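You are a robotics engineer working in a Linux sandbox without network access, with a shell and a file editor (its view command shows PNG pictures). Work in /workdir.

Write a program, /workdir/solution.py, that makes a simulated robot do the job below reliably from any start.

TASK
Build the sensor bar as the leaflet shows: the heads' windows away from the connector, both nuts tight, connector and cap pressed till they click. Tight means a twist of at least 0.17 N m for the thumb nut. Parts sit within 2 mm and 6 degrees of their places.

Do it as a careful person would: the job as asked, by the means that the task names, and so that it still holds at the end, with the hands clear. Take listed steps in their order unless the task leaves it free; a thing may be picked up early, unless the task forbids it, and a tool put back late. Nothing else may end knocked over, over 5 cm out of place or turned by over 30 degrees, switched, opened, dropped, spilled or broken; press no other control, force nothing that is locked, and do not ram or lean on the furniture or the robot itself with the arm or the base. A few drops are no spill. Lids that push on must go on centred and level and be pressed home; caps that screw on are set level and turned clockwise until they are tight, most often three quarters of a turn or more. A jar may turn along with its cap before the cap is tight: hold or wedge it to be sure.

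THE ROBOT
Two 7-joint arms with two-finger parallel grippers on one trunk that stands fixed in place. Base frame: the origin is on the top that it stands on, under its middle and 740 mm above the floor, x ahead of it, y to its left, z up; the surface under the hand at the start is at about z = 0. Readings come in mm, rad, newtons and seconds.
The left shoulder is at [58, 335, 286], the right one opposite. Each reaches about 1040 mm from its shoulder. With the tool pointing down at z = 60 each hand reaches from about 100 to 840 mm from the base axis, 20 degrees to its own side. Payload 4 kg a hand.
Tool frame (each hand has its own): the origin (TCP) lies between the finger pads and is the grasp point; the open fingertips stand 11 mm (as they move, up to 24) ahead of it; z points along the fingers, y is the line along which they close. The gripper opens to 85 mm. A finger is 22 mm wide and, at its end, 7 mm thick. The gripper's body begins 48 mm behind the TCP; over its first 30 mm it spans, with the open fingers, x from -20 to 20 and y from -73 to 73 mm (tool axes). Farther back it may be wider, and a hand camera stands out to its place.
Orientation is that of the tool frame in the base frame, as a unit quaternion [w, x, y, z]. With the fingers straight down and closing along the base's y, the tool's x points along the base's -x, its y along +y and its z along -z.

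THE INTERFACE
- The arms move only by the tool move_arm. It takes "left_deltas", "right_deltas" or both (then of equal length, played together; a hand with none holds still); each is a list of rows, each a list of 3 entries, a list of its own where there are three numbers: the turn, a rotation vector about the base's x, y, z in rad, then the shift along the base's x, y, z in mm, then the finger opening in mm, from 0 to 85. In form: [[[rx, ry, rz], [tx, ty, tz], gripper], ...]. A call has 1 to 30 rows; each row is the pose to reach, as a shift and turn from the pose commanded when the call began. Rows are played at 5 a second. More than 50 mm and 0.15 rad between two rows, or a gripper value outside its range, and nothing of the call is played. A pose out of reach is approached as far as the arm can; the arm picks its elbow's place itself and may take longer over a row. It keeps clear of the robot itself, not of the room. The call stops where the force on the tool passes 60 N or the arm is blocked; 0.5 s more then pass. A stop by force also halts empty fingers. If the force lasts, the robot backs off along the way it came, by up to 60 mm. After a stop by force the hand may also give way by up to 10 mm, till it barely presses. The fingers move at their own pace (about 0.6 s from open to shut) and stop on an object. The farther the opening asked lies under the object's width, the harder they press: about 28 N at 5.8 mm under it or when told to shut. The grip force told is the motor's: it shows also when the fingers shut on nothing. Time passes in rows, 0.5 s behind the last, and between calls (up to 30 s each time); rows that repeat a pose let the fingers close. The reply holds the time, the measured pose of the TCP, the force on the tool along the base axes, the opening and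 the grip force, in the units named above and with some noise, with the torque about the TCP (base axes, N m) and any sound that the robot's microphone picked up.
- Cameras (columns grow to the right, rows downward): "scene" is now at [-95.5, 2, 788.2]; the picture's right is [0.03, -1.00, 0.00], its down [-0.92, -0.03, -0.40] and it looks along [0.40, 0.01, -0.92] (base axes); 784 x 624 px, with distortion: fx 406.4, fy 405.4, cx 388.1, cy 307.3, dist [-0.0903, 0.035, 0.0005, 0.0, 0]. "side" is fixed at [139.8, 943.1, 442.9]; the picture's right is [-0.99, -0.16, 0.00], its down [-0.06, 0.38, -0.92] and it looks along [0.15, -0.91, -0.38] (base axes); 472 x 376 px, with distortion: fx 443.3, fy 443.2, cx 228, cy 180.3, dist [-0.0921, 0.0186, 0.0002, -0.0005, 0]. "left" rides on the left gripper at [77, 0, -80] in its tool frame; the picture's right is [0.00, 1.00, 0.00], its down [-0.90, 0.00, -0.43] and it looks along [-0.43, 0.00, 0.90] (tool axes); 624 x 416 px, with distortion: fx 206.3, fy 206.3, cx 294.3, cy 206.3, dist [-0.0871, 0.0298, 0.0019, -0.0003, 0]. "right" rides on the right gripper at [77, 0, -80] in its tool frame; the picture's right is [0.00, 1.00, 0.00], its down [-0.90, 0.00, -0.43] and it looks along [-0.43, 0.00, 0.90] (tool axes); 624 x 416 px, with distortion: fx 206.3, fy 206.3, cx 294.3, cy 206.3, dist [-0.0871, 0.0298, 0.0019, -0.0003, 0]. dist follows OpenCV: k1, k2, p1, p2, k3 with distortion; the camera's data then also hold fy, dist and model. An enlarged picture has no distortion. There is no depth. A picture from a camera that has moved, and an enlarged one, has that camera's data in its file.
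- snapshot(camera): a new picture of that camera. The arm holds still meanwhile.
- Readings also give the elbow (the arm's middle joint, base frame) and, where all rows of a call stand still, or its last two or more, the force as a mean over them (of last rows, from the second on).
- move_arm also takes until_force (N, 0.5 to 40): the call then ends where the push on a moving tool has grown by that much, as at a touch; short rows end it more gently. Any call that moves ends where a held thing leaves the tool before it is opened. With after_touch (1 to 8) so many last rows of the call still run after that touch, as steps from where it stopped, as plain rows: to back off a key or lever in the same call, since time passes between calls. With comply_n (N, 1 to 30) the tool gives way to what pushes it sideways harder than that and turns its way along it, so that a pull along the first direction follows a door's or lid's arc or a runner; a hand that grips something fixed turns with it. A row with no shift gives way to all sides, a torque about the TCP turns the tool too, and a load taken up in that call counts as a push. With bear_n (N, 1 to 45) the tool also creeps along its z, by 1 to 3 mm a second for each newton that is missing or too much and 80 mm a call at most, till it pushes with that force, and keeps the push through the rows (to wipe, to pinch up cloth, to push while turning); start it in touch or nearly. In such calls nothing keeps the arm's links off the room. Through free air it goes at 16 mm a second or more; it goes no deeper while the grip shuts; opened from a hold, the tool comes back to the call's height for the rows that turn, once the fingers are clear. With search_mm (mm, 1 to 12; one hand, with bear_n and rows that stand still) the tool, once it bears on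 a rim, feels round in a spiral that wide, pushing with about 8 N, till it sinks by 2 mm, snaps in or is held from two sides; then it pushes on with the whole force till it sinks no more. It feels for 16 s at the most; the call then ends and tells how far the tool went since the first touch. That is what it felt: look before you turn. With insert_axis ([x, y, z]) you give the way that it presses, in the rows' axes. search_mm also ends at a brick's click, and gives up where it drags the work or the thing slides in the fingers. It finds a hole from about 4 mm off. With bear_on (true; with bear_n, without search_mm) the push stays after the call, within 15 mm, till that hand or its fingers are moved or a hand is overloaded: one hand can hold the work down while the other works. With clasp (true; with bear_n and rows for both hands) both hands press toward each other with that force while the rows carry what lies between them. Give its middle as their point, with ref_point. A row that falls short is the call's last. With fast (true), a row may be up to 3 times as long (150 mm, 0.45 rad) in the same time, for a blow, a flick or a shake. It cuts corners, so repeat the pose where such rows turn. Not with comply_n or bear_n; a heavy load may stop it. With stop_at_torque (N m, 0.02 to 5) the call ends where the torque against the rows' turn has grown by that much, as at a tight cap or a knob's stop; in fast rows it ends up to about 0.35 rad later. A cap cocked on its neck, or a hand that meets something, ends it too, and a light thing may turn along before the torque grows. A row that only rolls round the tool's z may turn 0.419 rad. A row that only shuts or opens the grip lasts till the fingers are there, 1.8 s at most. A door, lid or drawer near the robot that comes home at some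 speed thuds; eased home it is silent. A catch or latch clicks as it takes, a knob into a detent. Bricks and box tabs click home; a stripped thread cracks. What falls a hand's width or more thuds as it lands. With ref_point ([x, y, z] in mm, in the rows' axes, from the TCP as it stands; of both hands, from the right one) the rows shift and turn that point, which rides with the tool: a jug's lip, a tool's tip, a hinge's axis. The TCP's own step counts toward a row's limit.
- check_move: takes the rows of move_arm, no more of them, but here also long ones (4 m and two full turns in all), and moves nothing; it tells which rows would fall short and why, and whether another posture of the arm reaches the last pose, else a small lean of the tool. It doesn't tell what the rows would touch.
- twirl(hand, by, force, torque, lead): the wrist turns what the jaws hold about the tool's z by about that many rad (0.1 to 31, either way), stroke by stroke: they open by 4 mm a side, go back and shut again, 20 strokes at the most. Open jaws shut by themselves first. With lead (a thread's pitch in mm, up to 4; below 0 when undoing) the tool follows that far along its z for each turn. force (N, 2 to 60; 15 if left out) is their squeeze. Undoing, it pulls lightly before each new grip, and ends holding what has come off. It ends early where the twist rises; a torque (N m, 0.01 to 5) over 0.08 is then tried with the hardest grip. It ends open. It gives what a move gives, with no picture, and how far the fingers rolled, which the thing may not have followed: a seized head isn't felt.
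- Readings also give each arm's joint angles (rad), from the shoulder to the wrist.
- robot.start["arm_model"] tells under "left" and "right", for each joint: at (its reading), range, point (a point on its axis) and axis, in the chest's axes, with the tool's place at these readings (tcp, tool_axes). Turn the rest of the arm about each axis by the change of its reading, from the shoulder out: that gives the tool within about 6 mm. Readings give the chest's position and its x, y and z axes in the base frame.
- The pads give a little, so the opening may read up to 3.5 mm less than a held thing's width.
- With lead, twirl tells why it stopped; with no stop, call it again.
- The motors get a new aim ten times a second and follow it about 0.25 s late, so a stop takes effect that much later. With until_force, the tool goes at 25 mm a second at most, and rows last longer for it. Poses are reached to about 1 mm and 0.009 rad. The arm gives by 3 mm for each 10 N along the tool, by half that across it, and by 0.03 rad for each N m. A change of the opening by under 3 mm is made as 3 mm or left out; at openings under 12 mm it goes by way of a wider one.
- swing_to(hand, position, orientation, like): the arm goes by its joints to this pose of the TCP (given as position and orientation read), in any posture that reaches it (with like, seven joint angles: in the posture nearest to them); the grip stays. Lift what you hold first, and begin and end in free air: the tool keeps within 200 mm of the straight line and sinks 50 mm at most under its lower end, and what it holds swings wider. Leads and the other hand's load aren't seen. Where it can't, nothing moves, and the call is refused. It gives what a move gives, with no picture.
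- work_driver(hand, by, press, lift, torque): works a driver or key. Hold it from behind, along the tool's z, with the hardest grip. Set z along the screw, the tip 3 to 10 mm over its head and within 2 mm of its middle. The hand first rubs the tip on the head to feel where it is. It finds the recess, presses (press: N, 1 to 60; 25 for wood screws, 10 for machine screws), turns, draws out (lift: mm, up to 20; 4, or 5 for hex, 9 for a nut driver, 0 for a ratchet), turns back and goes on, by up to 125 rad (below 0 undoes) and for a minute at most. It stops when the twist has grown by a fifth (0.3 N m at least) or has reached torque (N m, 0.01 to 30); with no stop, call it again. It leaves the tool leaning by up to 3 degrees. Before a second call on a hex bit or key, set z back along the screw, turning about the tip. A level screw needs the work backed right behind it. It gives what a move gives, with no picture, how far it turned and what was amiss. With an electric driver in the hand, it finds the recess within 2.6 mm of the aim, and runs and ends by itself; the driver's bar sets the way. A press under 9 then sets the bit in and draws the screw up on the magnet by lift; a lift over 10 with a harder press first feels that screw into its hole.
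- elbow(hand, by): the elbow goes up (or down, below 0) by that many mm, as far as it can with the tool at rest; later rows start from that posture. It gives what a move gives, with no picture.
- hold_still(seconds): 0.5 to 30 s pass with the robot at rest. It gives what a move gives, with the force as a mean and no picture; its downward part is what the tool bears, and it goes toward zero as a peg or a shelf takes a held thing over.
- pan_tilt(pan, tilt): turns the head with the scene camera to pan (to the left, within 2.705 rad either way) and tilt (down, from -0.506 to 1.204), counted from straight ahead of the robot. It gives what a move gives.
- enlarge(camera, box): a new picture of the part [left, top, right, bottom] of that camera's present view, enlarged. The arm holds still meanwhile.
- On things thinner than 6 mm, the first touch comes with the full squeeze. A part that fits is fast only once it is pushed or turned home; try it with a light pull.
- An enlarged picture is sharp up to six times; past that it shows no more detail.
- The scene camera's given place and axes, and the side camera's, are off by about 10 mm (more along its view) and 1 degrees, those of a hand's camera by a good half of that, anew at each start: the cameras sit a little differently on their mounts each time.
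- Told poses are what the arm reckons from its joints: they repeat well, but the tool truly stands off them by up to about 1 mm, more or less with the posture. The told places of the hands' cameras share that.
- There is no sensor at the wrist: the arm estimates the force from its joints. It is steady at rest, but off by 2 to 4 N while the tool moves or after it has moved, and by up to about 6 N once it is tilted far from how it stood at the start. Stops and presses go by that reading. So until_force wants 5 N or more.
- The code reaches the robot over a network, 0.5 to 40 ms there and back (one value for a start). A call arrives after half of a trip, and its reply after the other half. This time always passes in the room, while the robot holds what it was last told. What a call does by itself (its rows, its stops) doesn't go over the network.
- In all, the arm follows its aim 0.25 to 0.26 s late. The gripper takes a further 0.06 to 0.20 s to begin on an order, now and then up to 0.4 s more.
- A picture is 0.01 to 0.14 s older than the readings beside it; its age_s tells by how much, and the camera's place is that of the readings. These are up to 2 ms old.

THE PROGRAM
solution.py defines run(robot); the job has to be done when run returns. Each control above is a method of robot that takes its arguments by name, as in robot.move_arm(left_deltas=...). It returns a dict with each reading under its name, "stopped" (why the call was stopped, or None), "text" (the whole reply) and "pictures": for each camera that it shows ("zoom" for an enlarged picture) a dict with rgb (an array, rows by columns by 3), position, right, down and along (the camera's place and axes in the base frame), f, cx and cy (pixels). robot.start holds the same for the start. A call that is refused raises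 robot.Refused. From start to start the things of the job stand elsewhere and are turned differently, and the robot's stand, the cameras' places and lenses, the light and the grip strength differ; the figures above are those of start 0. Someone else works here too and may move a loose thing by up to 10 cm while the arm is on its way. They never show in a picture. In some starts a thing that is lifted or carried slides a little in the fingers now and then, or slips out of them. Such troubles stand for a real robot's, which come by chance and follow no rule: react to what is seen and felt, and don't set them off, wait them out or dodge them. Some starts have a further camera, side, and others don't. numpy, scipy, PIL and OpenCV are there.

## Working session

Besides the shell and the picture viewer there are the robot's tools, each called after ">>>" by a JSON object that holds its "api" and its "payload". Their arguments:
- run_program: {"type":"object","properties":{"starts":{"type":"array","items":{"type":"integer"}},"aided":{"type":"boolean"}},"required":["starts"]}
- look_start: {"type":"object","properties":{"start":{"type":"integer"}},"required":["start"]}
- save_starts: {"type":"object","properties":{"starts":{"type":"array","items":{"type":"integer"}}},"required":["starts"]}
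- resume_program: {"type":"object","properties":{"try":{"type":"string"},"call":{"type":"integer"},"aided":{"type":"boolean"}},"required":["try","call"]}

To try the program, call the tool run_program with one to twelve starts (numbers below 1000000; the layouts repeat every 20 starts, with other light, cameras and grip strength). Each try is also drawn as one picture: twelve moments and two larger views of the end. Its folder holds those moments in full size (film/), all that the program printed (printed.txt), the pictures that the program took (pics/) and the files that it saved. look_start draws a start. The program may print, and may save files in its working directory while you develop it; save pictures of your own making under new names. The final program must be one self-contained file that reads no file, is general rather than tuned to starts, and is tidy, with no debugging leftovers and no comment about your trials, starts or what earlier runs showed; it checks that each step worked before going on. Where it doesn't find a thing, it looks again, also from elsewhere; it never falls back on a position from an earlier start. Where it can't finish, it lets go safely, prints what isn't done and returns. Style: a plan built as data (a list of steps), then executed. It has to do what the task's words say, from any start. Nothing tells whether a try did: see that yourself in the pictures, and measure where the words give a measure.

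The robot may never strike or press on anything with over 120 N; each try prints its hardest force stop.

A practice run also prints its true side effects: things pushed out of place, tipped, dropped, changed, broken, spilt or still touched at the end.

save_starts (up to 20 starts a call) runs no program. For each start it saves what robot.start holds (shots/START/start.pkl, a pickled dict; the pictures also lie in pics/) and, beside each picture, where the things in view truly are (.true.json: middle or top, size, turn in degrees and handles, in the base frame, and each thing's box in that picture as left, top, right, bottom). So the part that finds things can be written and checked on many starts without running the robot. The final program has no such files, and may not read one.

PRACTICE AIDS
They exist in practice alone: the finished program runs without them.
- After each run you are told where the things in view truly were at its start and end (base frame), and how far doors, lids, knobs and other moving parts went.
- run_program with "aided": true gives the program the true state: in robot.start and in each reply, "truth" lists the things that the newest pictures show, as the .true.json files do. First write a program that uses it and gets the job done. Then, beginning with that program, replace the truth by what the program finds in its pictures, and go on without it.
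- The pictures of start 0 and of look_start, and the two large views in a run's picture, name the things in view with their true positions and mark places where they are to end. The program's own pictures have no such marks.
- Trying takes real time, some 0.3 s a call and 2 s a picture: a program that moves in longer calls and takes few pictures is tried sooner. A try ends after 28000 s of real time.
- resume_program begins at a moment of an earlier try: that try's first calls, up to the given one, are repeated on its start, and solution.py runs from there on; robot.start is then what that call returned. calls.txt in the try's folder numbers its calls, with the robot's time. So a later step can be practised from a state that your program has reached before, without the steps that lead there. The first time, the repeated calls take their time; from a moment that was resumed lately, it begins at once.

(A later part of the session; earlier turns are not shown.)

```bash
cd /workdir && cat src/e_arm.py src/f_room.py
```

```text
# ---------------------------------------------------------------- arms

DOWN = turn(y=np.pi)
LOOK = 25.5 * DEG
CAMERA = frame((77, 0, -80), [[0, -np.cos(LOOK), -np.sin(LOOK)], [1, 0, 0],
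                              [0, -np.sin(LOOK), np.cos(LOOK)]])
WRIST = 309.5           # from the wrist's bend to the TCP
FINGER = 11             # half a finger's width
OPEN = 85


def fingertip(opening):
    """How far the fingertips stand ahead of the TCP at this opening."""
    return 0.97 * np.sqrt(57.15 ** 2 - (opening / 2 - 4.9) ** 2) - 30.95


def hand_solids(opening):
    """Fingers, links and palm in the tool's frame."""
    tip, gap = fingertip(opening), opening / 2
    solids = [slab(76, 86, -150, -58)]
    for side in (-1, 1):
        finger = [(FINGER, gap, tip), (FINGER, gap + 7, tip), (FINGER, gap + 14, tip - 9),
                  (FINGER, gap + 14, tip - 40), (FINGER, gap, tip - 40)]
        links = [(14, gap, tip - 38), (14, gap + 32, tip - 41), (20, 73, -62), (20, 4, -75),
                 (20, gap, tip - 50)]
        solids += [Solid([(x * half, side * y, z) for half, y, z in corners for x in (-1, 1)])
                   for corners in (finger, links)]
    return solids


@functools.lru_cache(64)
def hand_points(opening):
    """Points on the hand's skin in the tool's frame, and the room that each needs."""
    tip, gap = fingertip(opening), opening / 2
    fingers = [(x, side * (gap + y), tip - back) for side in (-1, 1) for x in np.linspace(-11, 11, 5)
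               for y, back in ((0, 0), (3.5, 0), (7, 0), (0, 9), (13, 9), (0, 22), (13, 22), (13, 36))]
    links = [(x, side * y, z) for side in (-1, 1) for x in (-15, 0, 15)
             for y, z in ((gap + 16, tip - 40), (gap + 31, tip - 43), (72, -60))]
    body = [circle(45, z, corners=10) for z in (-75, -120, -170, -220)]
    boxes = [oblong(34, 30, z, 86)[::2] for z in (-75, -112)] + [
        oblong(26, 40, z, -50)[::2] for z in (-72, -120)] + [oblong(30, 90, -155, 58)[::2]]
    rest = np.concatenate([links] + body + boxes)
    return np.r_[fingers, rest], np.r_[np.full(len(fingers), 0.6), np.full(len(rest), 5.0)]


def skin(shape):
    """Points on the box around a shape."""
    low, high = shape.points.min(0), shape.points.max(0)
    return np.array(list(itertools.product(*(
        np.linspace(a, b, int((b - a) / 25) + 2) for a, b in zip(low, high)))))


def above(point, yaw, lean=0):
    """The tool at a point, pointing down, its camera toward yaw + 180 degrees and raised by lean."""
    return frame(point) @ turn(z=yaw) @ DOWN @ turn(y=lean)


class Arm:
    """One arm with its hand and camera."""

    def __init__(self, robot, side):
        self.robot, self.side = robot, side
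        self.outward = 1 if side == "left" else -1
        model = robot.start["arm_model"][side]
        chest = frame(robot.start["chest position"], np.transpose(robot.start["chest axes"]))
        self.zero = np.array(model["at"])
        self.limits = np.array(model["range"]) + (0.1, -0.1)
        self.limits[3] = 0.3, model["range"][3][1] - 0.05
        self.pivots = carry(chest, model["point"])
        self.hinges = unit(np.array(model["axis"]) @ chest[:3, :3].T)
        self.end = chest @ frame(model["tcp"], np.transpose(model["tool_axes"]))
        self.foot = self.pivots[0] * (1, 1, 0)
        self.mount_error = np.eye(4)
        self.bar = None             # the bar's pose by this arm's reckoning
        self.gains = 1              # the camera's colour balance
        self.load = None            # the thing in the fingers, with its pose in the tool's frame
        self.held = 0               # the opening that the load was taken with
        self.bias = np.zeros(3)     # from the told TCP to where the camera's data put it
        self.order = OPEN           # the opening that was last asked for
        self.read(robot.start)
        self.aim = self.pose        # the pose that was last asked for

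    # kinematics

    def chain(self, joints):
        """The joints' places and axes, and the tool's pose, at these angles."""
        axes, place = np.eye(3), np.zeros(3)
        pivots, hinges = np.empty((7, 3)), np.empty((7, 3))
        for i, angle in enumerate(joints - self.zero):
            pivots[i], hinges[i] = axes @ self.pivots[i] + place, axes @ self.hinges[i]
            axes = axes @ rotation(self.hinges[i] * angle)
            place = pivots[i] - axes @ self.pivots[i]
        return pivots, hinges, frame(place, axes) @ self.end

    def solve(self, pose, seed):
        """Joint angles near the seed, with its elbow roll, that reach a pose; or None."""
        joints, free = np.array(seed, float), [0, 1, 3, 4, 5, 6]
        for _ in range(25):
            pivots, hinges, tool = self.chain(joints)
            miss = between(tool, pose) * (1, 1, 1, 300, 300, 300)
            if norm(miss) < 0.2:
                inside = (joints > self.limits[:, 0]) & (joints < self.limits[:, 1])
                return joints if inside.all() and abs(joints[5]) > 0.2 else None
            slope = np.c_[np.cross(hinges, tool[:3, 3] - pivots), 300 * hinges][free]
            step = np.linalg.solve(slope @ slope.T + 25 * np.eye(6), slope @ miss)
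            joints[free] += step / max(1, 1.5 * abs(step[:5]).max())
            joints = (joints + np.pi) % (2 * np.pi) - np.pi
        return None

    def postures(self, pose):
        """Elbow-up joint angles that reach a pose."""
        reach = carry(pose, (0, 0, -WRIST)) - self.foot - (0, 0, 286)
        if not 238 < norm(reach) < 728:
            return
        bend = np.arccos((reach @ reach - 421 ** 2 - 314 ** 2) / (2 * 421 * 314))
        lean = np.arccos(reach[2] / norm(reach)) - np.arcsin(314 * np.sin(bend) / norm(reach))
        swing = -self.outward * np.arctan2(reach[1], reach[0])
        for roll in (0, -0.5, 0.5, -1, 1):
            joints = self.solve(pose, [swing + roll / 2, lean, roll, bend, 0, 1, 0])
            if joints is not None:
                yield joints

    def effort(self, joints):
        """How far a posture is from the present one, and from a plain one."""
        return norm((joints - self.joints) * (1, 1, 1, 1, 1, 1, 0.3)) + abs(joints[2])

    def links(self, joints):
        """Balls along the arm from the shoulder to the wrist, as x, y, z, radius."""
        pivots, _, tool = self.chain(joints)
        corners = [pivots[1], pivots[3], pivots[5], carry(tool, (0, 0, -200))]
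        line = np.concatenate([np.linspace(a, b, n, endpoint=False)
                               for a, b, n in zip(corners, corners[1:], (8, 7, 3))])
        return np.c_[line, np.r_[75, 68, np.full(5, 58), 62, 65, np.full(6, 52), 58, 50, 48]], tool

    def outline(self):
        """Points on the hand and its load in the tool's frame, and the room that each needs."""
        points, room = hand_points(self.opening)
        if self.load:
            load = skin(self.load.shape)
            points, room = np.r_[points, load], np.r_[room, np.full(len(load), 2.0)]
        return points, room

    # motion

    def read(self, reply):
        w, x, y, z = reply[self.side + "_orientation"]
        self.pose = frame(self.bias + reply[self.side + "_position"],
                          Rotation.from_quat([x, y, z, w]).as_matrix())
        self.joints = np.array(reply[self.side + "_joint angles"])
        self.opening = reply[self.side + "_opening"]
        self.squeeze = reply[self.side + "_grasp_force"]
        self.force = np.array(reply[self.side + "_force"])
        self.stopped, self.text = reply["stopped"], reply["text"]

    def feel_load(self):
        if self.load and self.opening < self.held - 4:
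            raise Trouble(f"the {self.load.name} has slipped out of the fingers")

    def play(self, steps, **how):
        """Plays steps from the aim; tells whether they ran to their end."""
        rows = [[list(step[3:]), list(step[:3]), float(self.order)] for step in steps]
        self.read(self.robot.move_arm(**{self.side + "_deltas": rows}, **how))
        last = steps[-1]
        if self.stopped and "row's line" in self.stopped and norm(last[:3]) > 0:
            last = last * (between(self.aim, self.pose)[:3] @ last[:3]) / (last[:3] @ last[:3])
        self.aim = nudge(self.aim, last)
        miss = between(self.aim, self.pose)
        if norm(miss[:3]) > 3 or norm(miss[3:]) > 0.03:
            self.aim = self.pose
        elif not how:
            self.aim = nudge(self.aim, 0.3 * miss)
        self.feel_load()
        return not self.stopped

    def slide(self, pose, pace=30, **how):
        """Moves straight to a pose, `pace` mm a row; tells whether it got there."""
        step = between(self.aim, pose)
        count = int(np.clip(np.ceil(norm(step[:3]) / pace), 1, 28))
        count = max(count, int(np.ceil(norm(step[3:]) / 0.12)))
        steps = [step * (i + 1) / count for i in range(count)]
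        return self.play(steps + [step], **how) and apart(self.pose, pose) < 4

    def go(self, pose, pace=30, **how):
        if not self.slide(pose, pace, **how):
            raise Trouble(f"the {self.side} hand stopped short: {self.stopped}")

    def grip(self, opening):
        self.order = opening
        self.play([np.zeros(6)] * 2)

    def swing(self, joints):
        pose = self.chain(joints)[2]
        x, y, z, w = Rotation.from_matrix(pose[:3, :3]).as_quat()
        try:
            self.read(self.robot.swing_to(hand=self.side, position=list(pose[:3, 3]),
                                          orientation=[w, x, y, z], like=list(joints)))
        except self.robot.Refused as why:
            raise NoWay(f"the {self.side} arm can't swing there: {why}") from None
        self.aim = self.pose
        self.feel_load()
        if self.stopped:
            raise Trouble(f"the {self.side} arm was stopped: {self.stopped}")

    # pictures

    def look(self, points):
        """An enlarged picture of these points."""
        box = box_around(self.robot.start["pictures"][self.side],
                         self.pose @ CAMERA @ self.mount_error, points)
        view = View(self.robot.enlarge(camera=self.side, box=box)["pictures"]["zoom"],
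                    self.mount_error, self.gains)
        view.tool = view.told @ inv(CAMERA)
        change = 0.5 * (view.tool[:3, 3] - self.pose[:3, 3])
        self.bias = self.bias + change
        self.pose, self.aim = frame(change) @ self.pose, frame(change) @ self.aim
        view.blinds = [solid.moved(view.tool) for solid in hand_solids(self.opening)]
        return view


def box_around(lens, camera, points):
    """The part of a camera's plain picture that shows these points."""
    size = np.array(lens["rgb"].shape[1::-1])
    local = carry(inv(camera), points)
    flat = np.clip(local[:, :2] / np.maximum(local[:, 2:], 1), -1.7, 1.7)
    square = np.minimum((flat ** 2).sum(1, keepdims=True), 3.5)
    k1, k2 = lens.get("dist", (0, 0))[:2]
    pixels = flat * (1 + k1 * square + k2 * square ** 2) * lens["f"] + (lens["cx"], lens["cy"])
    low = np.clip(pixels.min(0) - 4, 0, size - 40)
    high = np.clip(pixels.max(0) + 4, low + 10, size)
    grow = np.maximum(size / 7 - (high - low), 0) / 2
    return [int(edge) for edge in np.r_[np.maximum(low - grow, 0), np.minimum(high + grow, size)]]


# ---------------------------------------------------------------- room to move

def balls(start, end, radius):
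    count = int(norm(np.subtract(end, start)) / 30) + 2
    return np.c_[np.linspace(start, end, count), np.full(count, radius)]


MAST = np.r_[balls((0, 0, 0), (0, 0, 140), 46), balls((10, 0, 130), (50, 0, 130), 32),
             balls((0, 0, 150), (-200, 0, 760), 40), balls((-110, 0, 810), (-110, 0, 830), 110)]
PARTITION = 740         # nothing of the robot goes farther ahead than this

# Ways to bow a path: not at all, outward, inward, and round the arm's foot either way.
BOWS = np.array([(0, 0, 0, 0, 0, 0, 0), (0, 0.2, 0, -0.45, 0, 0.25, 0), (0, -0.2, 0, 0.4, 0, -0.2, 0),
                 (0.25, 0, 0, 0, 0, 0, 0), (-0.25, 0, 0, 0, 0, 0, 0)])


class Room:
    """What one arm has to keep clear of: the bench, things on it, and the robot."""

    def __init__(self, arm, other, others_joints, solids):
        self.arm, self.solids = arm, solids
        self.bounds = np.array([[s.points.min(0), s.points.max(0)] for s in solids]).reshape(-1, 2, 3)
        links, tool = other.links(others_joints)
        hand = balls(tool[:3, 3], carry(tool, (0, 0, -200)), 95)
        self.others = np.r_[MAST, balls(other.foot, other.foot + (0, 0, 240), 50), links, hand]
        self.column = balls(arm.foot, arm.foot + (0, 0, 240), 50)

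    def gap(self, points, room):
        """How much the tightest of these points has to spare."""
        spare = np.minimum(points[:, 2], PARTITION - points[:, 0])
        near = ((self.bounds[:, 0] < points.max(0) + 15) & (self.bounds[:, 1] > points.min(0) - 15))
        for index in np.nonzero(near.all(1))[0]:
            spare = np.minimum(spare, self.solids[index].distance(points))
        return (spare - room).min()

    def spare(self, joints, hand, air=0):
        """The room to spare in a posture; `air` is kept on top between hand and things."""
        links, tool = self.arm.links(joints)
        points = carry(tool, hand[0])
        dots = np.c_[points[::2], np.zeros(len(points[::2]))]

        def apart_from(mine, theirs):
            return (norm(mine[:, None, :3] - theirs[:, :3], axis=2) - mine[:, 3:] - theirs[:, 3]).min()

        robot = min(apart_from(np.r_[links[2:], dots], self.others),
                    apart_from(np.r_[links[13:], dots], np.r_[self.column, links[:4]]))
        return min(robot - 8, self.gap(points, hand[1] + air), self.gap(links[:, :3], links[:, 3] + 15))

    def route(self, start, goal, hand):
        """Postures that lead from start to goal with room to spare all the way; or None."""
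        floor = min(0, self.spare(start, hand, 12) - 1, self.spare(goal, hand, 12) - 1)
        detours = sorted(itertools.product((0, -0.15, -0.3, -0.5, -0.8), (0, -0.25, 0.25, -0.5, 0.5, -0.9)),
                         key=norm)
        for lean, bend in detours:
            aside = np.array([0, lean, 0, bend, 0, -lean - bend, 0])
            stops = [start + (goal - start) * share + aside for share in (0.15, 0.85)]
            stops = [np.clip(stop, *self.arm.limits.T) for stop in stops] if aside.any() else []
            stops = [start] + stops + [goal]
            if all(self.spare(joints, hand, 12) > floor for a, b in zip(stops, stops[1:])
                   for joints in np.linspace(a, b, int(norm(b - a) / 0.07) + 2)[1:]):
                return [hop for a, b in zip(stops, stops[1:]) for hop in self.hops(a, b)]
        return None

    def lowest(self, pose, hand, air):
        """The pose at the least height at which the hand has this much air all round."""
        pose = shift(z=air + 3 - carry(pose, hand[0])[:, 2].min()) @ pose
        while pose[2, 3] < 300 and self.gap(carry(pose, hand[0]), hand[1] + air) < 0:
            pose = shift(z=5) @ pose
        return pose

    def skim(self, start, goal, bow, hand, air):
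        """Postures from over start to over goal that keep the hand low over the bench; or None.

        bow: what is added to the joint angles halfway.
        """
        def way(count):
            return np.linspace(start, goal, count) + np.outer(np.sin(np.linspace(0, np.pi, count)), bow)

        track = [carry(self.arm.chain(joints)[2], hand[0]) for joints in way(7)]
        line = way(4 * int(norm(np.diff(track, axis=0), axis=2).max(1).sum() / 130) + 5)
        poses = [self.lowest(self.arm.chain(joints)[2], hand, air) for joints in line]
        heights = maximum_filter([pose[2, 3] for pose in poses], 7, mode="nearest")
        stops = [self.arm.solve(shift(z=height - pose[2, 3]) @ pose, joints)
                 for joints, pose, height in list(zip(line, poses, heights))[::4]]
        if any(stop is None for stop in stops):
            return None
        floor = min(0, self.spare(stops[0], hand, air / 2) - 1)
        clear = all(self.spare(joints, hand, air / 2) > floor
                    for a, b in zip(stops, stops[1:]) for joints in np.linspace(a, b, 5))
        return stops if clear else None

    def hops(self, start, goal):
        """Splits a way in joint space into hops that each run nearly straight."""
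        middle = (start + goal) / 2
        a, m, b = (self.arm.chain(joints)[2][:3, 3] for joints in (start, middle, goal))
        if norm(m - (a + b) / 2) < 90 and m[2] > min(a[2], b[2]) - 25:
            return [goal]
        return self.hops(start, middle) + self.hops(middle, goal)


def rest_posture(arm):
    """Folded out to its own side, where it hides nothing and is in no one's way."""
    return np.array([-1.95, 0.3, 0, 1.75, 0, np.pi - 2.05, 0.4 * arm.outward])
```

```bash
cd /workdir && cat src/g_bench.py
```

```text
# ---------------------------------------------------------------- the bench and what is on it

def hand_eye(views, sightings, guess):
    """A camera's mount error, the pose of the jig that it saw, and how well they agree (mm).

    sightings: for each view, the jig's pose as it was seen there.
    """
    marks = oblong(256, 56, 17, 15)[::2]

    def unpack(state):
        return nudge(np.eye(4), state[:6]), nudge(guess, np.r_[state[6:8], 0, 0, 0, state[8]])

    def misses(state):
        mount, pose = unpack(state)
        found = []
        for view, seen in zip(views, sightings):
            a, b = (carry(inv(camera) @ thing, marks) for camera, thing in
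                    ((view.told @ mount, pose), (view.pose, seen)))
            found.append(a[:, :2] - b[:, :2] * a[:, 2:] / b[:, 2:])
        return np.r_[np.ravel(found), state[:6] * (0.02, 0.02, 0.02, 10, 10, 10)]

    best = least_squares(misses, np.zeros(9), loss="soft_l1", f_scale=0.4)
    return *unpack(best.x), np.sqrt(np.mean(best.fun[:-6] ** 2))


def jig_turned(jig, yaw, z=0):
    return jig @ shift(15, 0, z) @ turn(z=yaw * DEG) @ shift(-15)


def solve_mount(views, jig):
    """A camera's mount error and the jig's pose, from several views of the jig."""
    poses = [jig_turned(jig, yaw, z) for yaw in (-3, -1.5, 0, 1.5, 3) for z in range(-30, 31, 5)]
    rough = [match(JIG, poses, view, jig @ shift(15, 0, 15), (44, 44), 2)[0][1] for view in views]
    for reach in (5, 2):
        fits = [fit(JIG, pose, [view], (5, 5, 5, 0.03, 0.03, 0.03), reach) for pose, view in zip(rough, views)]
        good = [(view, found.pose) for view, found in zip(views, fits) if found.score > 0.55]
        if len(good) < 4:
            raise Trouble("the jig isn't seen well enough")
        mount, jig, miss = hand_eye(*zip(*good), jig)
        for view in views:
            view.pose = view.told @ mount
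        jig = max((jig, jig_turned(jig, 180)), key=lambda pose: fit(JIG, pose, views, LYING, 1).score)
        rough = [jig] * len(views)
    if miss > 1:
        raise Trouble("the views of the jig disagree")
    return mount, jig


def area(place, half, low=0, high=1):
    return slab(2 * half[0], 2 * half[1], low, high, x=place[0], y=place[1]).points


def around(shape, margin):
    """The corners of a box with this margin around a shape."""
    low, high = shape.points.min(0), shape.points.max(0)
    return area((low + high) / 2, (high - low) / 2 + margin, low[2], high[2] + margin / 2)


# Views of the jig for a hand's camera: the place along the bar, height, yaw and lean.
CALIBRATION = [(15, 150, 0, 0), (-25, 170, 90, 0), (95, 130, 0, 0), (15, 170, 0, 25),
               (-65, 130, 0, 0), (55, 170, -90, 0)]
# How far from upright a camera looks at a thing, with the tool's lean: the best first.
FACING = [[(30, 0)], [(30, -20), (25, 20)], [(40, -35), (12, 35)], [(50, -45), (-25, 55)]]


class Bench:
    """The robot at its bench, with what it knows of the things there."""

    def __init__(self, robot):
        self.robot = robot
        self.arms = [Arm(robot, "left"), Arm(robot, "right")]
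        self.parked = set()
        self.leaflet = [slab(300, 2000, 0, 270, x=720)]     # anywhere at the back, till it is seen
        self.racks = []
        self.bar = None             # the bar's pose
        self.done = []              # the steps whose parts are in place
        self.things = []            # all that is loose, the last handled first

    def built(self, but=None):
        """The jig with all that is in place, in the bar's frame."""
        return sum((step.shape for step in self.done if step is not but), JIG)

    def solids(self, but=None):
        built = [] if self.bar is None else self.built().moved(self.bar).solids
        return self.leaflet + self.racks + built + [
            solid for thing in self.things if thing is not but for solid in thing.shape.solids]

    # getting about

    def other(self, arm):
        return self.arms[1 - self.arms.index(arm)]

    def room(self, arm, but=None):
        """The room that an arm has while the other one is parked."""
        other = self.other(arm)
        return Room(arm, other, rest_posture(other), self.solids(but))

    def follow(self, arm, goals):
        """Takes the arm to the first of these postures that it has a free way to."""
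        other, hand = self.other(arm), arm.outline()
        room = Room(arm, other, other.joints, self.solids())
        for index, goal in enumerate(goals):
            route = goal is not None and room.spare(goal, hand) > 0 and room.route(arm.joints, goal, hand)
            if route:
                for joints in route:
                    arm.swing(joints)
                return index
        raise NoWay(f"the {arm.side} arm finds no free way")

    def park(self, arm):
        if arm not in self.parked:
            self.follow(arm, [rest_posture(arm)])
            self.parked.add(arm)

    def enter(self, arm, goals):
        """Parks the other arm, then goes to one of these postures; tells to which."""
        self.park(self.other(arm))
        self.parked.discard(arm)
        return self.follow(arm, goals)

    def travel(self, arm, poses):
        """Takes the tool to whichever of these poses is the easiest to reach."""
        goals = [joints for pose in poses for joints in itertools.islice(arm.postures(pose), 2)]
        self.enter(arm, sorted(goals, key=arm.effort))

    def convey(self, arm, goals):
        """Carries the load low over the bench to over one of these postures; tells to which."""
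        room, hand, air = self.room(arm), arm.outline(), 12 + 0.05 * arm.load.kind.size
        ways = []
        for bow, (index, goal) in itertools.product(BOWS, enumerate(goals)):
            stops = room.skim(arm.joints, goal, bow, hand, air)
            if stops:
                heights = [arm.chain(joints)[2][2, 3] for joints in stops]
                ways.append((max(heights) + 5 * len(stops), heights[0], stops[1:], index))
                if max(heights) < 125:
                    break
        if ways:
            _, height, stops, index = min(ways, key=operator.itemgetter(0))
            arm.go(shift(z=height - arm.pose[2, 3]) @ arm.aim, 15)
            for joints in stops:
                arm.swing(joints)
            return index
        arm.go(room.lowest(arm.aim, hand, 50), 15)
        return self.follow(arm, [arm.solve(room.lowest(arm.chain(goal)[2], hand, 50), goal) for goal in goals])

    def nearest_arms(self, place):
        return sorted(self.arms, key=lambda arm: abs(norm(place[:2] - arm.foot[:2]) - 440)
                      + 120 * (arm in self.parked))

    def face(self, place, distance, side=0):
        """Brings a hand's camera to look at a place aslant, from a side where nothing hides it."""
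        solids = [solid for solid in self.solids() if solid.distance(place[None])[0] > 12]
        for angles, arm in itertools.product(FACING, self.nearest_arms(place)):
            poses = []
            for yaw, (slant, lean) in itertools.product(np.arange(0, 360, 45) + 20 * side, angles):
                eye = place + carry(turn(z=yaw * DEG) @ turn(y=-slant * DEG), (0, 0, distance))
                if not any(solid.hides(eye, place[None], 8)[0] for solid in solids):
                    poses.append(above(eye, yaw * DEG, lean * DEG) @ frame(-CAMERA[:3, 3]))
            with contextlib.suppress(NoWay):
                self.travel(arm, poses)
                return arm
        raise Trouble("no camera gets there")

    # the first look round

    def find_jig(self):
        """Finds the jig and the leaflet, roughly, with the head's camera."""
        for arm in self.arms:
            self.park(arm)
        for pan in (0, 0.3, -0.3, 0.6, -0.6):
            self.robot.pan_tilt(pan=pan, tilt=1.16)
            lens = self.robot.snapshot(camera="scene")["pictures"]["scene"]
            box = box_around(lens, View(lens, np.eye(4)).told, area((425, 425 * pan), (275, 550), 0, 270))
            view = View(self.robot.enlarge(camera="scene", box=box)["pictures"]["zoom"], np.eye(4))
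            poses = [jig_turned(shift(315), yaw) for yaw in range(-180, 180, 5)]
            jig = max((fit(JIG, pose, [view], (9, 9, 9, 0.02, 0.02, 0.05), 8) for _, pose in
                       match(JIG, poses, view, shift(330, 0, 15), (200, 550), 4, keep=3)), key=SCORE)
            leaflet = max((fit(LEAFLET, shift(x, jig.pose[1, 3] + y) @ turn(z=-90 * DEG), [view],
                               (60, 60, 5, 0.01, 0.01, 0.2), 60)
                           for x in (470, 540) for y in range(-300, 301, 50)), key=SCORE)
            if jig.score > 0.6 and leaflet.score > 0.55:
                self.bar, self.sheet = flattened(jig.pose), flattened(leaflet.pose)
                self.leaflet = LEAFLET.moved(shift(-10) @ self.sheet).solids
                return
        raise Trouble("the jig and the leaflet aren't found")

    def calibrate(self, arm, rise):
        """Measures how a hand's camera sits, and its colour cast, on the jig."""
        views, arm.gains, arm.mount_error = [], 1, np.eye(4)
        for along, height, yaw, lean in CALIBRATION:
            with contextlib.suppress(NoWay):
                self.travel(arm, [above(carry(self.bar, (along, 0, height + rise)),
                                        heading(self.bar) + (yaw + 90) * DEG, lean * DEG)])
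                views.append(arm.look(carry(self.bar, area((15, 0), (165, 65), 0, 20))))
        arm.mount_error, arm.bar = solve_mount(views, self.bar)
        self.bar = arm.bar
        arm.gains = MAT / np.median([np.median(view.rgb.reshape(-1, 3), 0) for view in views], 0)

    def sweep(self, arm, aside=0):
        """Views from above of this arm's half of the bench, each with the place it looks at."""
        views = []
        for x, y in ((200, 150), (460, 150), (460, 450), (200, 450)):
            place = np.array([x + aside, self.bar[1, 3] + (y + aside) * arm.outward])
            with contextlib.suppress(NoWay):
                self.travel(arm, [above((*place, 350), (yaw + aside) * DEG) for yaw in (0, 180)])
                views.append((arm.look(area(place, (170, 200))), place))
        return views

    def survey(self):
        """Finds the jig, gets to know the hands' cameras, and finds all that is laid out."""
        self.find_jig()
        views = []
        for arm in self.arms:
            persist(functools.partial(self.calibrate, arm), (0, 25, 50))
            views += self.sweep(arm)
        found = fit(LEAFLET, self.sheet, [view for view, _ in views], (20, 20, 1, 0.005, 0.005, 0.1), 40)
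        if found.score > 0.6:
            self.leaflet = LEAFLET.moved(found.pose).solids
        for name, kind in KINDS.items():
            count = max(1, sum(step.name == name for step in PLAN))
            rests = kind.rests if kind.rests is ROUND else kind.rests[:1]
            for thing in self.search(name, views, (190, 280), [kind.level], rests, count):
                if kind.long and kind.level:
                    self.racks += RACK.moved(thing.pose @ shift(kind.middle[0])).solids

    # keeping track

    def search(self, name, views, half, levels, rests, count=1):
        """Looks in pictures for things that aren't known yet, and notes them."""
        kind, solids = KINDS[name], self.solids()
        views = [(view.behind(solids), place) for view, place in views]
        rough = [item for (view, place), level in itertools.product(views, levels)
                 for item in spot(kind, view, place, half, level, rests, count + 1)]
        things = [Thing(name, found.pose) for found in confirm(kind, rough, [view for view, _ in views], count)]
        self.things = things + self.things
        return things

    def levels_near(self, name, place, half):
        """The heights that a thing may have come to lie at, near a place."""
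        levels = {0} | {step.seat[2, 3] for step in PLAN
                        if step.name == name and apart(self.bar, frame(place)) < half + 140}
        for solid in self.solids():
            top = solid.points[:, 2].max()
            if solid.distance(np.array([[*place[:2], top]]))[0] < half and np.ptp(solid.points[:, :2], axis=0).max() > 60:
                levels.add(round(top))
        return [level for level in sorted(levels) if level < 60 and level - 1 not in levels]

    def update(self, thing, view):
        """Finds a thing again in a view, where it was or nearby; tells whether it is there."""
        kind, place = thing.kind, thing.middle
        view = view.behind(self.solids(thing))
        levels = self.levels_near(thing.name, place, 130)
        searches = [((9, 9), [thing.level], kind.rests[:1] if kind.long else kind.rests),
                    ((130, 130), levels, kind.rests)]
        for half, levels, rests in searches:
            rough = [item for level in levels for item in spot(kind, view, place, half, level, rests, 2)]
            for found in confirm(kind, rough + [(0.5, thing.pose)], [view]):
                if found.score > 0.45 or half[0] > 9:
                    thing.pose = found.pose
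                    return True
        return False

    def examine(self, thing, side):
        """Looks at a thing and its neighbours; tells whether it is there."""
        arm = self.face(thing.middle, 280 if thing.kind.long else 210, side)
        wide = arm.look(around(thing.shape, 130))
        for other in sorted(self.things, key=lambda other: -other.kind.size):
            points = other.shape.points
            near = min(solid.distance(points).min() for solid in thing.shape.solids) < 110
            if other is not thing and near and wide.behind(self.solids(other)).shows(points).mean() > 0.4:
                self.update(other, wide)
        if not self.update(thing, wide):
            return False
        close = arm.look(around(thing.shape, 14))
        if not self.update(thing, close):
            return False
        found = refine(thing, [close.behind(self.solids(thing))])
        if angle_between(found.pose, thing.pose) > 2 * DEG or apart(found.pose, thing.pose) > 2:
            thing.pose = found.pose
        return True

    def seek(self, name, place, side):
        """Looks for a thing that has gone: round a place, then all over the bench."""
        kind = KINDS[name]
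        if place is not None:
            for other_side in (side, side + 1):
                arm = self.face(np.r_[place[:2], 20], 300, other_side)
                views = [(arm.look(area(place, (170, 170))), place)]
                if self.search(name, views, (170, 170), self.levels_near(name, place, 170), kind.rests):
                    return
        views = [view for arm in self.arms for view in self.sweep(arm, (-30, 30, 0)[side % 3])]
        for levels in (sorted({0, kind.level}), self.levels_near(name, self.bar[:3, 3], 1000)):
            if self.search(name, views, (190, 280), levels, kind.rests):
                return

    def locate(self, name):
        """A thing of this kind, freshly seen from close by."""
        place = None
        for side in range(4):
            if all(thing.name != name for thing in self.things):
                self.seek(name, place, side)
            for thing in [thing for thing in self.things if thing.name == name][:1]:
                place = thing.middle
                if self.examine(thing, side):
                    return thing
                self.things.remove(thing)
        raise Trouble(f"no {name} is found")
```

```bash
cd /workdir && cat src/h_hands.py src/i_plan.py; cat solution.py harness.py dbg.py ed.py build.sh
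```

```text
# ---------------------------------------------------------------- grasps

@dataclass
class Grasp:
    tool: np.ndarray        # the tool's pose when the fingers have shut
    width: float
    lean_after: float       # the tool's lean when it sets the thing down again
    cost: float
    opening: float = 0

    def way_in(self):
        """Where the tool starts, and where it pauses to look."""
        near = self.tool @ shift(z=-35)
        return [shift(z=70) @ near, near]


def level_way(yaw):
    return np.array([np.cos(yaw), np.sin(yaw), 0])


def tool_at(tips, yaw, lean, width, offset=0):
    """The tool with its fingertips' middle over a point, and their lower corner at its height."""
    lifted = shift(z=np.sin(abs(lean)) * FINGER + np.sin(lean) * -offset)
    return lifted @ above(tips, yaw, lean) @ shift(offset, 0, -fingertip(width))


def top_grasps(thing, leans):
    """Grasps from above, which leave a thing lying the way it does."""
    kind, points = thing.kind, thing.shape.points
    if thing.upright:
        base, tips, first, spacing = thing.pose, (0, 0, kind.hold[0]), 0, 180
    else:
        base, tips, spacing = np.eye(4), np.r_[thing.middle[:2], thing.level + 1.5], 90
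        first = heading(thing.pose, 2 * (thing.pose[2, 2] > -0.7))
    if kind.repeat == 0 and abs(thing.pose[2, 2]) > 0.7:
        spacing = 15
    for yaw, lean, offset in itertools.product(first + np.arange(0, 360, spacing) * DEG,
                                               np.array(leans) * DEG, kind.offsets):
        width = kind.hold[1] if thing.upright else np.ptp(points @ level_way(yaw + 90 * DEG))
        yield Grasp(base @ tool_at(tips, yaw, lean, width, offset), width, lean,
                    0.4 * abs(offset + 12 * lean) + 12 * abs(lean))


def tipping_grasps(thing):
    """Slanting grasps that tip a thing by a quarter turn toward standing upright."""
    kind, points, lying = thing.kind, thing.shape.points, thing.pose[2, 2] > -0.7
    height = kind.tipping[0] if lying else min(kind.tipping[0], 0)
    aheads = [heading(thing.pose, 2) + np.pi] if lying else (
        heading(thing.pose) + np.arange(0, 360, 180 if kind.repeat else 30) * DEG)
    for ahead, lean in itertools.product(aheads, np.array([55, 50, 45, -35, -40, -45]) * DEG):
        way = level_way(ahead)
        width = np.ptp(points @ level_way(ahead + 90 * DEG))
        if lying and not kind.repeat:
            width = kind.tipping[1]
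        tips = thing.middle + way * (((points - thing.middle) @ way).max() - height - FINGER * np.cos(lean))
        tips[2] = thing.level + 1
        yield Grasp(tool_at(tips, ahead + np.pi * (lean > 0), lean, width), width,
                    lean - np.sign(lean) * 90 * DEG, 20 * min(abs(lean - 55 * DEG), abs(lean + 25 * DEG)))


def pivot(point, lean):
    """A turn about the y direction through a point."""
    return frame(point) @ turn(y=lean) @ frame(-point)


def levelled(pose):
    """The pose turned a little, till its z is upright, upside down or level."""
    up = pose[:3, 2]
    goal = unit(up * ((0, 0, 1) if abs(up[2]) > 0.7 else (1, 1, 0)))
    return nudge(pose, np.r_[0, 0, 0, unit(np.cross(up, goal)) * np.arccos(min(1, up @ goal))])


def landing(arm, lean):
    """The poses of the load and the tool when it is set down at the origin with about this lean."""
    load = arm.load
    rest = load.kind.lying(frame(axes=levelled(above((0, 0, 0), 0, lean) @ load.pose)[:3, :3]))
    tool = rest @ inv(load.pose)
    return rest, shift(z=max(0, 0.8 - carry(tool, hand_points(arm.opening)[0])[:, 2].min())) @ tool


# ---------------------------------------------------------------- handling

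HELD = (1.5, 0.7, 1.5, 0.01, 0.04, 0.01)    # how unsure a pose in the fingers is, in the tool's axes


class Fitter(Bench):
    """Takes things up and puts them in their places."""

    def passages(self, room, poses, hand):
        """Postures at the first pose from which the tool can move on through the others."""
        for start in room.arm.postures(poses[0]):
            joints = start
            for pose in poses:
                joints = room.arm.solve(pose, joints)
                if joints is None or room.spare(joints, hand) < 0:
                    break
            else:
                yield start

    def roomy(self, thing, grasps, arm):
        """The grasps that have room, each as far open as fits, the best first."""
        room, options = self.room(arm, thing), []
        for grasp in grasps:
            for margin in (5, 2.5):
                opening = grasp.width + 2 * margin
                gap = min(room.gap(carry(grasp.tool, points), needs)
                          for points, needs in map(hand_points, (opening, grasp.width)))
                if gap > 0:
                    failures = sum(angle_between(grasp.tool, tool) < 0.5 for tool in thing.failed)
                    cost = grasp.cost - margin - min(gap, 4) + angle_between(grasp.tool, arm.pose)
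                    options.append(replace(grasp, opening=opening, cost=cost + 6 * failures))
                    break
        return sorted(options, key=lambda grasp: grasp.cost)

    def find_grasp(self, thing, arms, grasps):
        """The best of these grasps that one of the arms can make: arm, grasp, first posture; or None."""
        grasps = self.roomy(thing, grasps, arms[0]) if arms else []
        for arm in arms:
            room = self.room(arm, thing)
            for grasp in grasps:
                poses = grasp.way_in() + [grasp.tool, shift(z=60) @ grasp.tool]
                for joints in self.passages(room, poses, hand_points(grasp.opening)):
                    return arm, grasp, joints
        return None

    def onward_grasp(self, thing, placers):
        """A grasp that takes an upright thing to the bar, or that tips any other."""
        arms = self.nearest_arms(thing.middle)
        if thing.upright:
            return self.find_grasp(thing, [arm for arm in arms if arm in placers], top_grasps(thing, [0]))
        return self.find_grasp(thing, arms, tipping_grasps(thing))

    def take(self, thing, arm, grasp, joints):
        """Takes a thing up."""
        thing.failed.append(grasp.tool)
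        arm.grip(grasp.opening)
        self.enter(arm, [joints])
        views = [arm.look(around(thing.shape, 12))]
        arm.go(grasp.way_in()[1], until_force=12)
        views.append(arm.look(around(thing.shape, 12)))
        found = refine(thing, [view.behind(self.solids(thing)) for view in views])
        if found.score < 0.3:
            raise Trouble(f"the {thing.name} isn't where it was")
        tool = found.pose @ inv(thing.pose) @ grasp.tool
        arm.go(tool @ shift(z=-22), until_force=8)
        arm.go(tool, 4, until_force=8)
        arm.grip(0)
        if not -4.5 < arm.opening - grasp.width < 2.5:
            raise Trouble(f"the fingers have missed the {thing.name}")
        self.things.remove(thing)
        arm.load = Thing(thing.name, inv(arm.pose) @ found.pose, thing.failed[:-1])
        arm.load.pose[1, 3] -= arm.load.middle[1]
        arm.held = arm.opening
        arm.go(shift(z=15) @ arm.aim, 8)

    def view_load(self, arm):
        return arm.look(carry(arm.pose, around(arm.load.shape, 12)))

    def measure_load(self, arm, views):
        """Finds out how the load sits in the fingers."""
        load, tool = arm.load, views[0].tool
        slides = sorted(itertools.product((0, -5, 5), (0, 4, 8), (0, -0.2, 0.2, -0.4, 0.4)), key=norm)
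        for guesses in slides[:1], slides:
            found = max((fit(load.kind.shape, tool @ shift(x, 0, z) @ pivot(load.middle, lean) @ load.pose,
                             views, HELD, 3, tool[:3, :3]) for x, z, lean in guesses), key=SCORE)
            if found.score > 0.45:
                break
        if found.score < 0.3:
            raise Trouble(f"the {load.name} isn't seen in the fingers")
        load.pose = inv(tool) @ found.pose

    def let_go(self, arm, margin=4):
        """Opens the fingers and draws back; gives the thing that was held."""
        thing = replace(arm.load, pose=arm.pose @ arm.load.pose)
        arm.load = None
        self.things.insert(0, thing)
        arm.grip(arm.held + 2 + 2 * margin)
        arm.go(arm.aim @ shift(z=-30), 10)
        arm.go(shift(z=60) @ arm.aim)
        return thing

    def free_places(self, arm, tool):
        """Frames on the bare bench with room all round, the handiest for this tool pose first."""
        grid = np.array([(x, self.bar[1, 3] + y, 6) for x in range(120, 541, 30) for y in range(-540, 541, 30)])
        strain = np.array([abs(norm(grid[:, :2] - one.foot[:2], axis=1) - 440) for one in self.arms])
        costs = 0.1 * strain[self.arms.index(arm)] + 0.04 * norm(grid - arm.pose[:3, 3], axis=1)
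        solids, places = self.solids(), []
        for yaw in np.arange(0, 360, 30) * DEG:
            line = grid[:, None] + np.outer(np.linspace(-0.5, 0.5, 9), arm.load.kind.size * level_way(yaw))
            free = np.min([solid.distance(line.reshape(-1, 3)) for solid in solids], 0).reshape(-1, 9).min(1)
            total = costs + 12 * angle_between(turn(z=yaw) @ tool, arm.pose) - 0.6 * np.minimum(free, 75)
            places += [(cost, shift(x, y) @ turn(z=yaw)) for cost, (x, y, _) in zip(total[free > 30], grid[free > 30])]
        return [place for _, place in sorted(places, key=operator.itemgetter(0))]

    def set_aside(self, arm, lean, placers):
        """Sets the load down on the bare bench, with the tool at this lean, where it is easy to take."""
        room, options = self.room(arm), []
        rest, tool = landing(arm, lean)
        back = tool @ shift(z=-30)
        for place in self.free_places(arm, tool):
            if sum(apart(place, other) < 70 for other, _ in options) < 2:
                poses = [place @ pose for pose in (shift(z=50) @ tool, tool, back, shift(z=60) @ back)]
                joints = next(self.passages(room, poses, hand_points(arm.opening + 10)), None)
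                if joints is not None and self.onward_grasp(Thing(arm.load.name, place @ rest), placers):
                    options.append((place, joints))
            if len(options) == 8:
                break
        options.sort(key=lambda option: arm.effort(option[1]) // 1)
        place = options[self.convey(arm, [joints for _, joints in options])][0]
        self.measure_load(arm, [self.view_load(arm)])
        rest, tool = landing(arm, lean)
        arm.go(shift(z=10) @ place @ tool, 10, until_force=8)
        arm.slide(shift(z=-0.6) @ place @ tool, 2, until_force=5)
        self.let_go(arm).pose = place @ rest

    # at the bar

    def placers(self, step):
        """The arms that reach a step's seat."""
        tips = carry(self.bar @ step.seat, (0, 0, KINDS[step.name].hold[0] + 24))
        return [arm for arm in self.arms if all(
            any(True for _ in arm.postures(above(tips + (0, 0, rise), heading(self.bar) + yaw)))
            for rise in (0, 110) for yaw in (0, np.pi))]

    def measure_bar(self, arm, views, but=None):
        """Finds out where the bar stands by this arm's reckoning."""
        if arm.load:
            views = [view.behind(arm.load.shape.moved(view.tool).solids) for view in views]
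        found = fit(self.built(but), arm.bar, views, (1.5, 1.5, 1, 0.003, 0.003, 0.005), 2.5)
        if found.score < 0.3:
            raise Trouble("the bar isn't seen")
        arm.bar = found.pose

    def view_seat(self, arm, step, high):
        """Views of the whole bar, and close up of a seat with what is up to this high over it."""
        kind = KINDS[step.name]
        end = np.sign(carry(inv(self.bar) @ arm.pose, CAMERA[:3, 3])[0]) * STUDS[1]
        close = area((end, 0), (35, 35), 0, high) if kind.long else area((0, 0), (24, 24), 0, high)
        return [arm.look(carry(self.bar @ step.seat, close)),
                arm.look(carry(self.bar, area((15, 0), (140, 45), 0, 60)))]

    def approach(self, arm, step):
        """Carries the load to over its seat, or beside it if it would hide the bar; gives the seat."""
        load, room = arm.load, self.room(arm)
        if not load.kind.repeat:
            load.pose = load.pose @ turn(z=-heading(DOWN @ load.pose))
        seats = [step.seat @ turn(z=yaw * DEG) for yaw in range(0, 360, load.kind.repeat or 180)]
        seats.sort(key=lambda seat: -(seat @ inv(load.pose))[0, 0] * step.seat[0, 3])
        options = []
        for seat, aside in itertools.product(seats, (-55, 55) if load.kind.long else (0,)):
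            poses = [arm.bar @ shift(0, y, step.rise + z) @ seat @ inv(load.pose)
                     for y, z in ((aside, 25), (0, 12), (0, 4))]
            options += [(seat, joints) for joints in itertools.islice(
                self.passages(room, poses, hand_points(arm.opening)), 2)]
        if not step.seat[0, 3]:
            options.sort(key=lambda option: arm.effort(option[1]))
        return options[self.convey(arm, [joints for _, joints in options])][0]

    def line_up(self, arm, step):
        """Brings the load exactly over its seat; gives the tool's pose that seats it."""
        load, seat = arm.load, self.approach(arm, step)
        high = step.rise + 12 + load.kind.shape.points[:, 2].max()
        views = self.view_seat(arm, step, high) if load.kind.long else [self.view_load(arm)]
        self.measure_load(arm, views)
        if load.kind.long:
            self.measure_bar(arm, views)
        goal = arm.bar @ seat @ inv(load.pose)
        arm.go(shift(z=step.rise + 12) @ goal, 15, until_force=8)
        for _ in range(4):
            views = self.view_seat(arm, step, high)
            self.measure_load(arm, views)
            self.measure_bar(arm, views)
            last, goal = goal, arm.bar @ seat @ inv(load.pose)
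            arm.go(shift(z=step.rise + 12) @ goal)
            if apart(last, goal) < 1.5 and angle_between(last, goal) < 0.02:
                break
        return goal

    def put_in(self, arm, step):
        """Lowers the load into its seat, as far as it goes without force."""
        for _ in range(3):
            goal = self.line_up(arm, step)
            arm.go(shift(z=step.rise + 4) @ goal, 4, until_force=8)
            arm.slide(shift(z=step.stop - 1) @ goal, 2, until_force=8)
            if arm.pose[2, 3] - goal[2, 3] < step.stop + 1.5:
                return goal
            arm.go(shift(z=step.rise + 15) @ goal, 10)
        raise Trouble(f"the {step.name} doesn't go in")

    def sits(self, arm, step, views):
        """Whether the pictures show a step's part in its place."""
        self.measure_bar(arm, [view.behind(step.shape.moved(arm.bar).solids) for view in views], step)
        bar = arm.bar
        views = [view.behind(self.built(step).moved(bar).solids) for view in views]
        found = fit(KINDS[step.name].shape, bar @ step.seat, views, (1.5, 1.5, 1.5, 0.04, 0.04, 0.04), 3)
        miss = between(bar @ step.seat, found.pose)
        return found.score > 0.3 and norm(miss[:3]) < 1.8 and norm(miss[3:]) < 5 * DEG

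    def fetch(self, step):
        """Gets a step's part into a hand, upright; gives the arm."""
        placers = self.placers(step)
        for _ in range(5):
            thing = self.locate(step.name)
            onward = self.onward_grasp(thing, placers)
            found = onward or self.find_grasp(thing, self.nearest_arms(thing.middle),
                                              top_grasps(thing, [0, 15, -15, 30, -30]))
            if not found:
                raise Trouble(f"no hand can get at the {step.name}")
            arm, grasp, joints = found
            self.take(thing, arm, grasp, joints)
            if onward and thing.upright:
                return arm
            self.set_aside(arm, grasp.lean_after, placers)
        raise Trouble(f"the {step.name} won't come to hand")

    def do(self, step):
        arm = self.fetch(step)
        goal = self.put_in(arm, step)
        if step.finish:
            step.finish(arm, goal)
        thing = self.let_go(arm)
        if not self.sits(arm, step, self.view_seat(arm, step, thing.kind.shape.points[:, 2].max())):
            raise Trouble(f"the {step.name} doesn't sit in its place")
        self.things.remove(thing)
        self.done.append(step)

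    def recover(self):
        """After a failure: empties the hands and lifts them clear."""
        for arm in self.arms:
            load = arm.load
            if load and arm.opening > arm.held - 4:
                self.set_aside(arm, 0, [arm])
            elif load:
                arm.load = None
                self.things.insert(0, replace(load, pose=flattened(arm.pose @ load.pose)))
            if arm not in self.parked:
                arm.grip(min(OPEN, max(arm.opening + 6, 30)))
                arm.slide(shift(z=max(0, 130 - arm.pose[2, 3])) @ arm.aim, 15, until_force=15)


# ---------------------------------------------------------------- the job

def press(arm, goal):
    arm.slide(shift(z=-10) @ goal, 1, until_force=30)


def screw(arm, goal):
    arm.read(arm.robot.twirl(hand=arm.side, by=31, force=15, torque=0.25, lead=1))


@dataclass(eq=False)
class Step:
    name: str               # the part
    seat: np.ndarray        # its place in the bar's frame
    entry: float            # the height at which it meets what guides it there
    stop: float = 0         # how far over its seat it comes to rest by itself
    finish: object = None   # what takes it the rest of the way

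    @property
    def rise(self):
        return self.entry - self.seat[2, 3]

    @property
    def shape(self):
        return KINDS[self.name].shape.moved(self.seat)


PLAN = [
    Step("board", shift(0, 0, BASE_TOP), STUD_TOP),
    *[Step("head", shift(x, 0, 26), 29) for x in POCKETS],
    Step("connector", shift(SOCKET, 0, 12.7), 21, 4, press),
    Step("baffle", shift(0, 0, 21), STUD_TOP),
    *[Step(f"{colour} lens", shift(x, 0, 39), 45)
      for colour, x in zip(("red", "green", "yellow", "purple"), SEATS)],
    Step("cover", shift(0, 0, 45), STUD_TOP),
    *[Step("nut", shift(x, 0, 53), STUD_TOP, 5, screw) for x in STUDS],
    Step("cap", shift(SOCKET, 0, 29), 41, 6, press),
]
import sys; sys.path.insert(0,'/workdir')
from harness import *
def run(robot):
    b=begin(robot)
    try:
        b.survey(); save(b,0)
        for i,step in enumerate(PLAN):
            for k in range(3):
                log('STEP',i,step.name)
                try: b.do(step); save(b,i+1); break
                except Trouble as e:
                    print(i,e); log('TROUBLE',e)
                    if 'slipped' not in str(e): return
                    b.recover()
    except Exception as e:
        log(traceback.format_exc()); print(repr(e))
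"""dev only: logging, checkpoints"""
import sys,os,time,pickle,traceback
import core
from dbg import *
LOG=None; T0=time.time(); N=[0]; ROB=None
def log(*a):
    print('%4.0fs c%d'%(time.time()-T0,N[0]),*a,file=LOG,flush=True)
class Rob:
    def __init__(s,r,start=None): s.r=r; s.start=start or r.start; s.Refused=r.Refused; s.truth=None
    def __getattr__(s,n):
        f=getattr(s.r,n)
        def call(**k):
            N[0]+=1
            try: r=f(**k)
            except s.Refused as e: log('   REFUSED',n,e); raise
            if 'truth' in r and r['truth']: s.truth=r['truth']
            if n in('move_arm','swing_to','twirl','hold_still'):
                side=k.get('hand') or ('left' if 'left_deltas' in k else 'right')
                how={a:b for a,b in k.items() if 'deltas' not in a and a not in('hand','position','orientation','like')}
                t=r['text']; extra=[l for l in t.split('\n') if not l.startswith(('left','right','chest','head','clock'))]
                log('     ',n,side,how or '',np.array(r[side+'_position']),'F',np.array(r[side+'_force']),'op',r[side+'_opening'],'t',r['clock'],r['stopped'] or '',' | '.join(extra)[:600] if (n=='twirl' or r['stopped'] or 'sound' in t or 'click' in t or 'thud' in t) else '')
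            return r
        return call
K=[0]
def wrap(cls,name,show=None):
    f=getattr(cls,name)
    def g(self,*a,**k):
        try: r=f(self,*a,**k)
        except Trouble as e: log('!!',name,e); raise
        if show: log(name,show(self,r,*a))
        return r
    setattr(cls,name,g)
_fit=core.fit; LAST=[]
def fit2(shape,guess,views,*a,**k):
    r=_fit(shape,guess,views,*a,**k); caller=sys._getframe(1).f_code.co_name
    if caller=='<genexpr>': caller=sys._getframe(2).f_code.co_name
    if caller in('refine','measure_load','measure_bar','sits'):
        d=between(guess,r.pose); K[0]+=1
        log('   fit',K[0],caller,'score %.2f sight %.2f'%(r.score,r.sight),d[:3],d[3:]/DEG)
        if K[0]<400: cv2.imwrite('fit_%03d_%s.jpg'%(K[0],caller),np.hstack([cv2.resize(draw(v,shape,r.pose,n=500 if len(shape.solids)>3 else 150),(624,414)) for v in views]))
    return r
core.fit=fit2
wrap(Bench,'update',lambda s,r,t,v:f'{t.name} {r} {pp(t.pose)}')
wrap(Bench,'search',lambda s,r,n,*a:f'{n} '+'; '.join(pp(t.pose) for t in r))
wrap(Bench,'calibrate',lambda s,r,arm,*a:f'{arm.side} {arm.mount_error[:3,3]} {pp(s.bar)}')
wrap(Fitter,'take',lambda s,r,t,arm,g,j:f'{t.name} {arm.side} {pp(g.tool)} w {g.width:.1f} op {g.opening:.1f} cost {g.cost:.1f}')
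wrap(Fitter,'measure_load',lambda s,r,arm,v:pp(DOWN@arm.load.pose))
wrap(Fitter,'put_in',lambda s,r,arm,st:f'{st.name} over goal {between(r,arm.pose)[:3]}')
for n in('set_aside','locate','line_up'): wrap(Fitter,n)
def save(b,tag):
    r=b.robot; b.robot=None
    for a in b.arms: a.robot=None
    pickle.dump((b,r.start,N[0]),open(f'state_{tag}.pkl','wb')); b.robot=r
    for a in b.arms: a.robot=r
    log('== saved',tag)
def begin(robot,state=None):
    global LOG
    LOG=open('log.txt','w')
    if not state: return Fitter(Rob(robot))
    b,st,N[0]=pickle.load(open(state,'rb')); b.robot=Rob(robot,st)
    for a in b.arms: a.robot=b.robot
    return b
from core import *
import pickle,json,glob,time
from sheet import sheet
np.set_printoptions(precision=2,suppress=True,linewidth=170)
def draw(view,shape,pose,im=None,col=(0,255,255),k=1,n=220):
    if im is None: im=cv2.resize(np.ascontiguousarray(np.clip(view.rgb[...,::-1],0,255)).astype(np.uint8),None,fx=k,fy=k,interpolation=cv2.INTER_CUBIC)
    p,t,s=edges(shape,pose,view.pose[:3,3],spacing_for(shape,n)); p=p[view.shows(p)]
    for u in view.project(p): cv2.circle(im,tuple(np.round(((u+.5)*k-.5)*8).astype(int)),5,col,-1,cv2.LINE_AA,3)
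    return im
def crop(view,pts,im,k=1,pad=15,size=None):
    u=view.project(pts)*k; lo=np.maximum(u.min(0)-pad,0).astype(int); hi=(u.max(0)+pad).astype(int)
    c=im[lo[1]:hi[1],lo[0]:hi[0]]
    if c.size==0: c=im
    if size: s=size/max(c.shape[:2]); c=cv2.resize(c,None,fx=s,fy=s,interpolation=cv2.INTER_CUBIC)
    return c
def pp(P): return '%s yaw %.1f tilt %.1f'%(P[:3,3],heading(P)/DEG,np.arccos(np.clip(P[2,2],-1,1))/DEG)
def state(run,k): return pickle.load(open(glob.glob(f'/workdir/runs/{run}*/state_{k}.pkl')[0],'rb'))[0]
def pv(run,n,arm):
    f=glob.glob(f'/workdir/runs/{run}*/pics/{n:03d}_zoom.json')[0]; p=json.load(open(f)); p['rgb']=cv2.imread(f[:-4]+'png')[...,::-1]
    v=View(p,arm.mount_error,arm.gains); v.tool=v.told@inv(CAMERA); return v
def flatim(v,plane,half,grain,tick=5,gain=1):
    im=np.ascontiguousarray(np.clip(v.flat(plane,half,grain)[0]*gain,0,255).astype(np.uint8)[::-1,:,::-1]); h,w=im.shape[:2]
    for x in np.arange(-int(half[0]/tick),int(half[0]/tick)+1)*tick:
        for y in np.arange(-int(half[1]/tick),int(half[1]/tick)+1)*tick:
            cv2.circle(im,(int(round(w//2+x/grain)),int(round(h//2-y/grain))),1 if x or y else 2,(0,255,255),-1)
    return im
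def edit(f,*pairs):
    f='/workdir/src/'+f; s=open(f).read()
    for a,b in zip(pairs[::2],pairs[1::2]):
        assert s.count(a)==1,(f,a,s.count(a))
        s=s.replace(a,b)
    open(f,'w').write(s)
def cut(f,a,b,new):
    f='/workdir/src/'+f; s=open(f).read(); i=s.index(a); j=s.index(b,i) if b else len(s)
    open(f,'w').write(s[:i]+new+s[j:])
#!/bin/bash
cd /workdir; cat src/[a-z]_*.py > core.py
```

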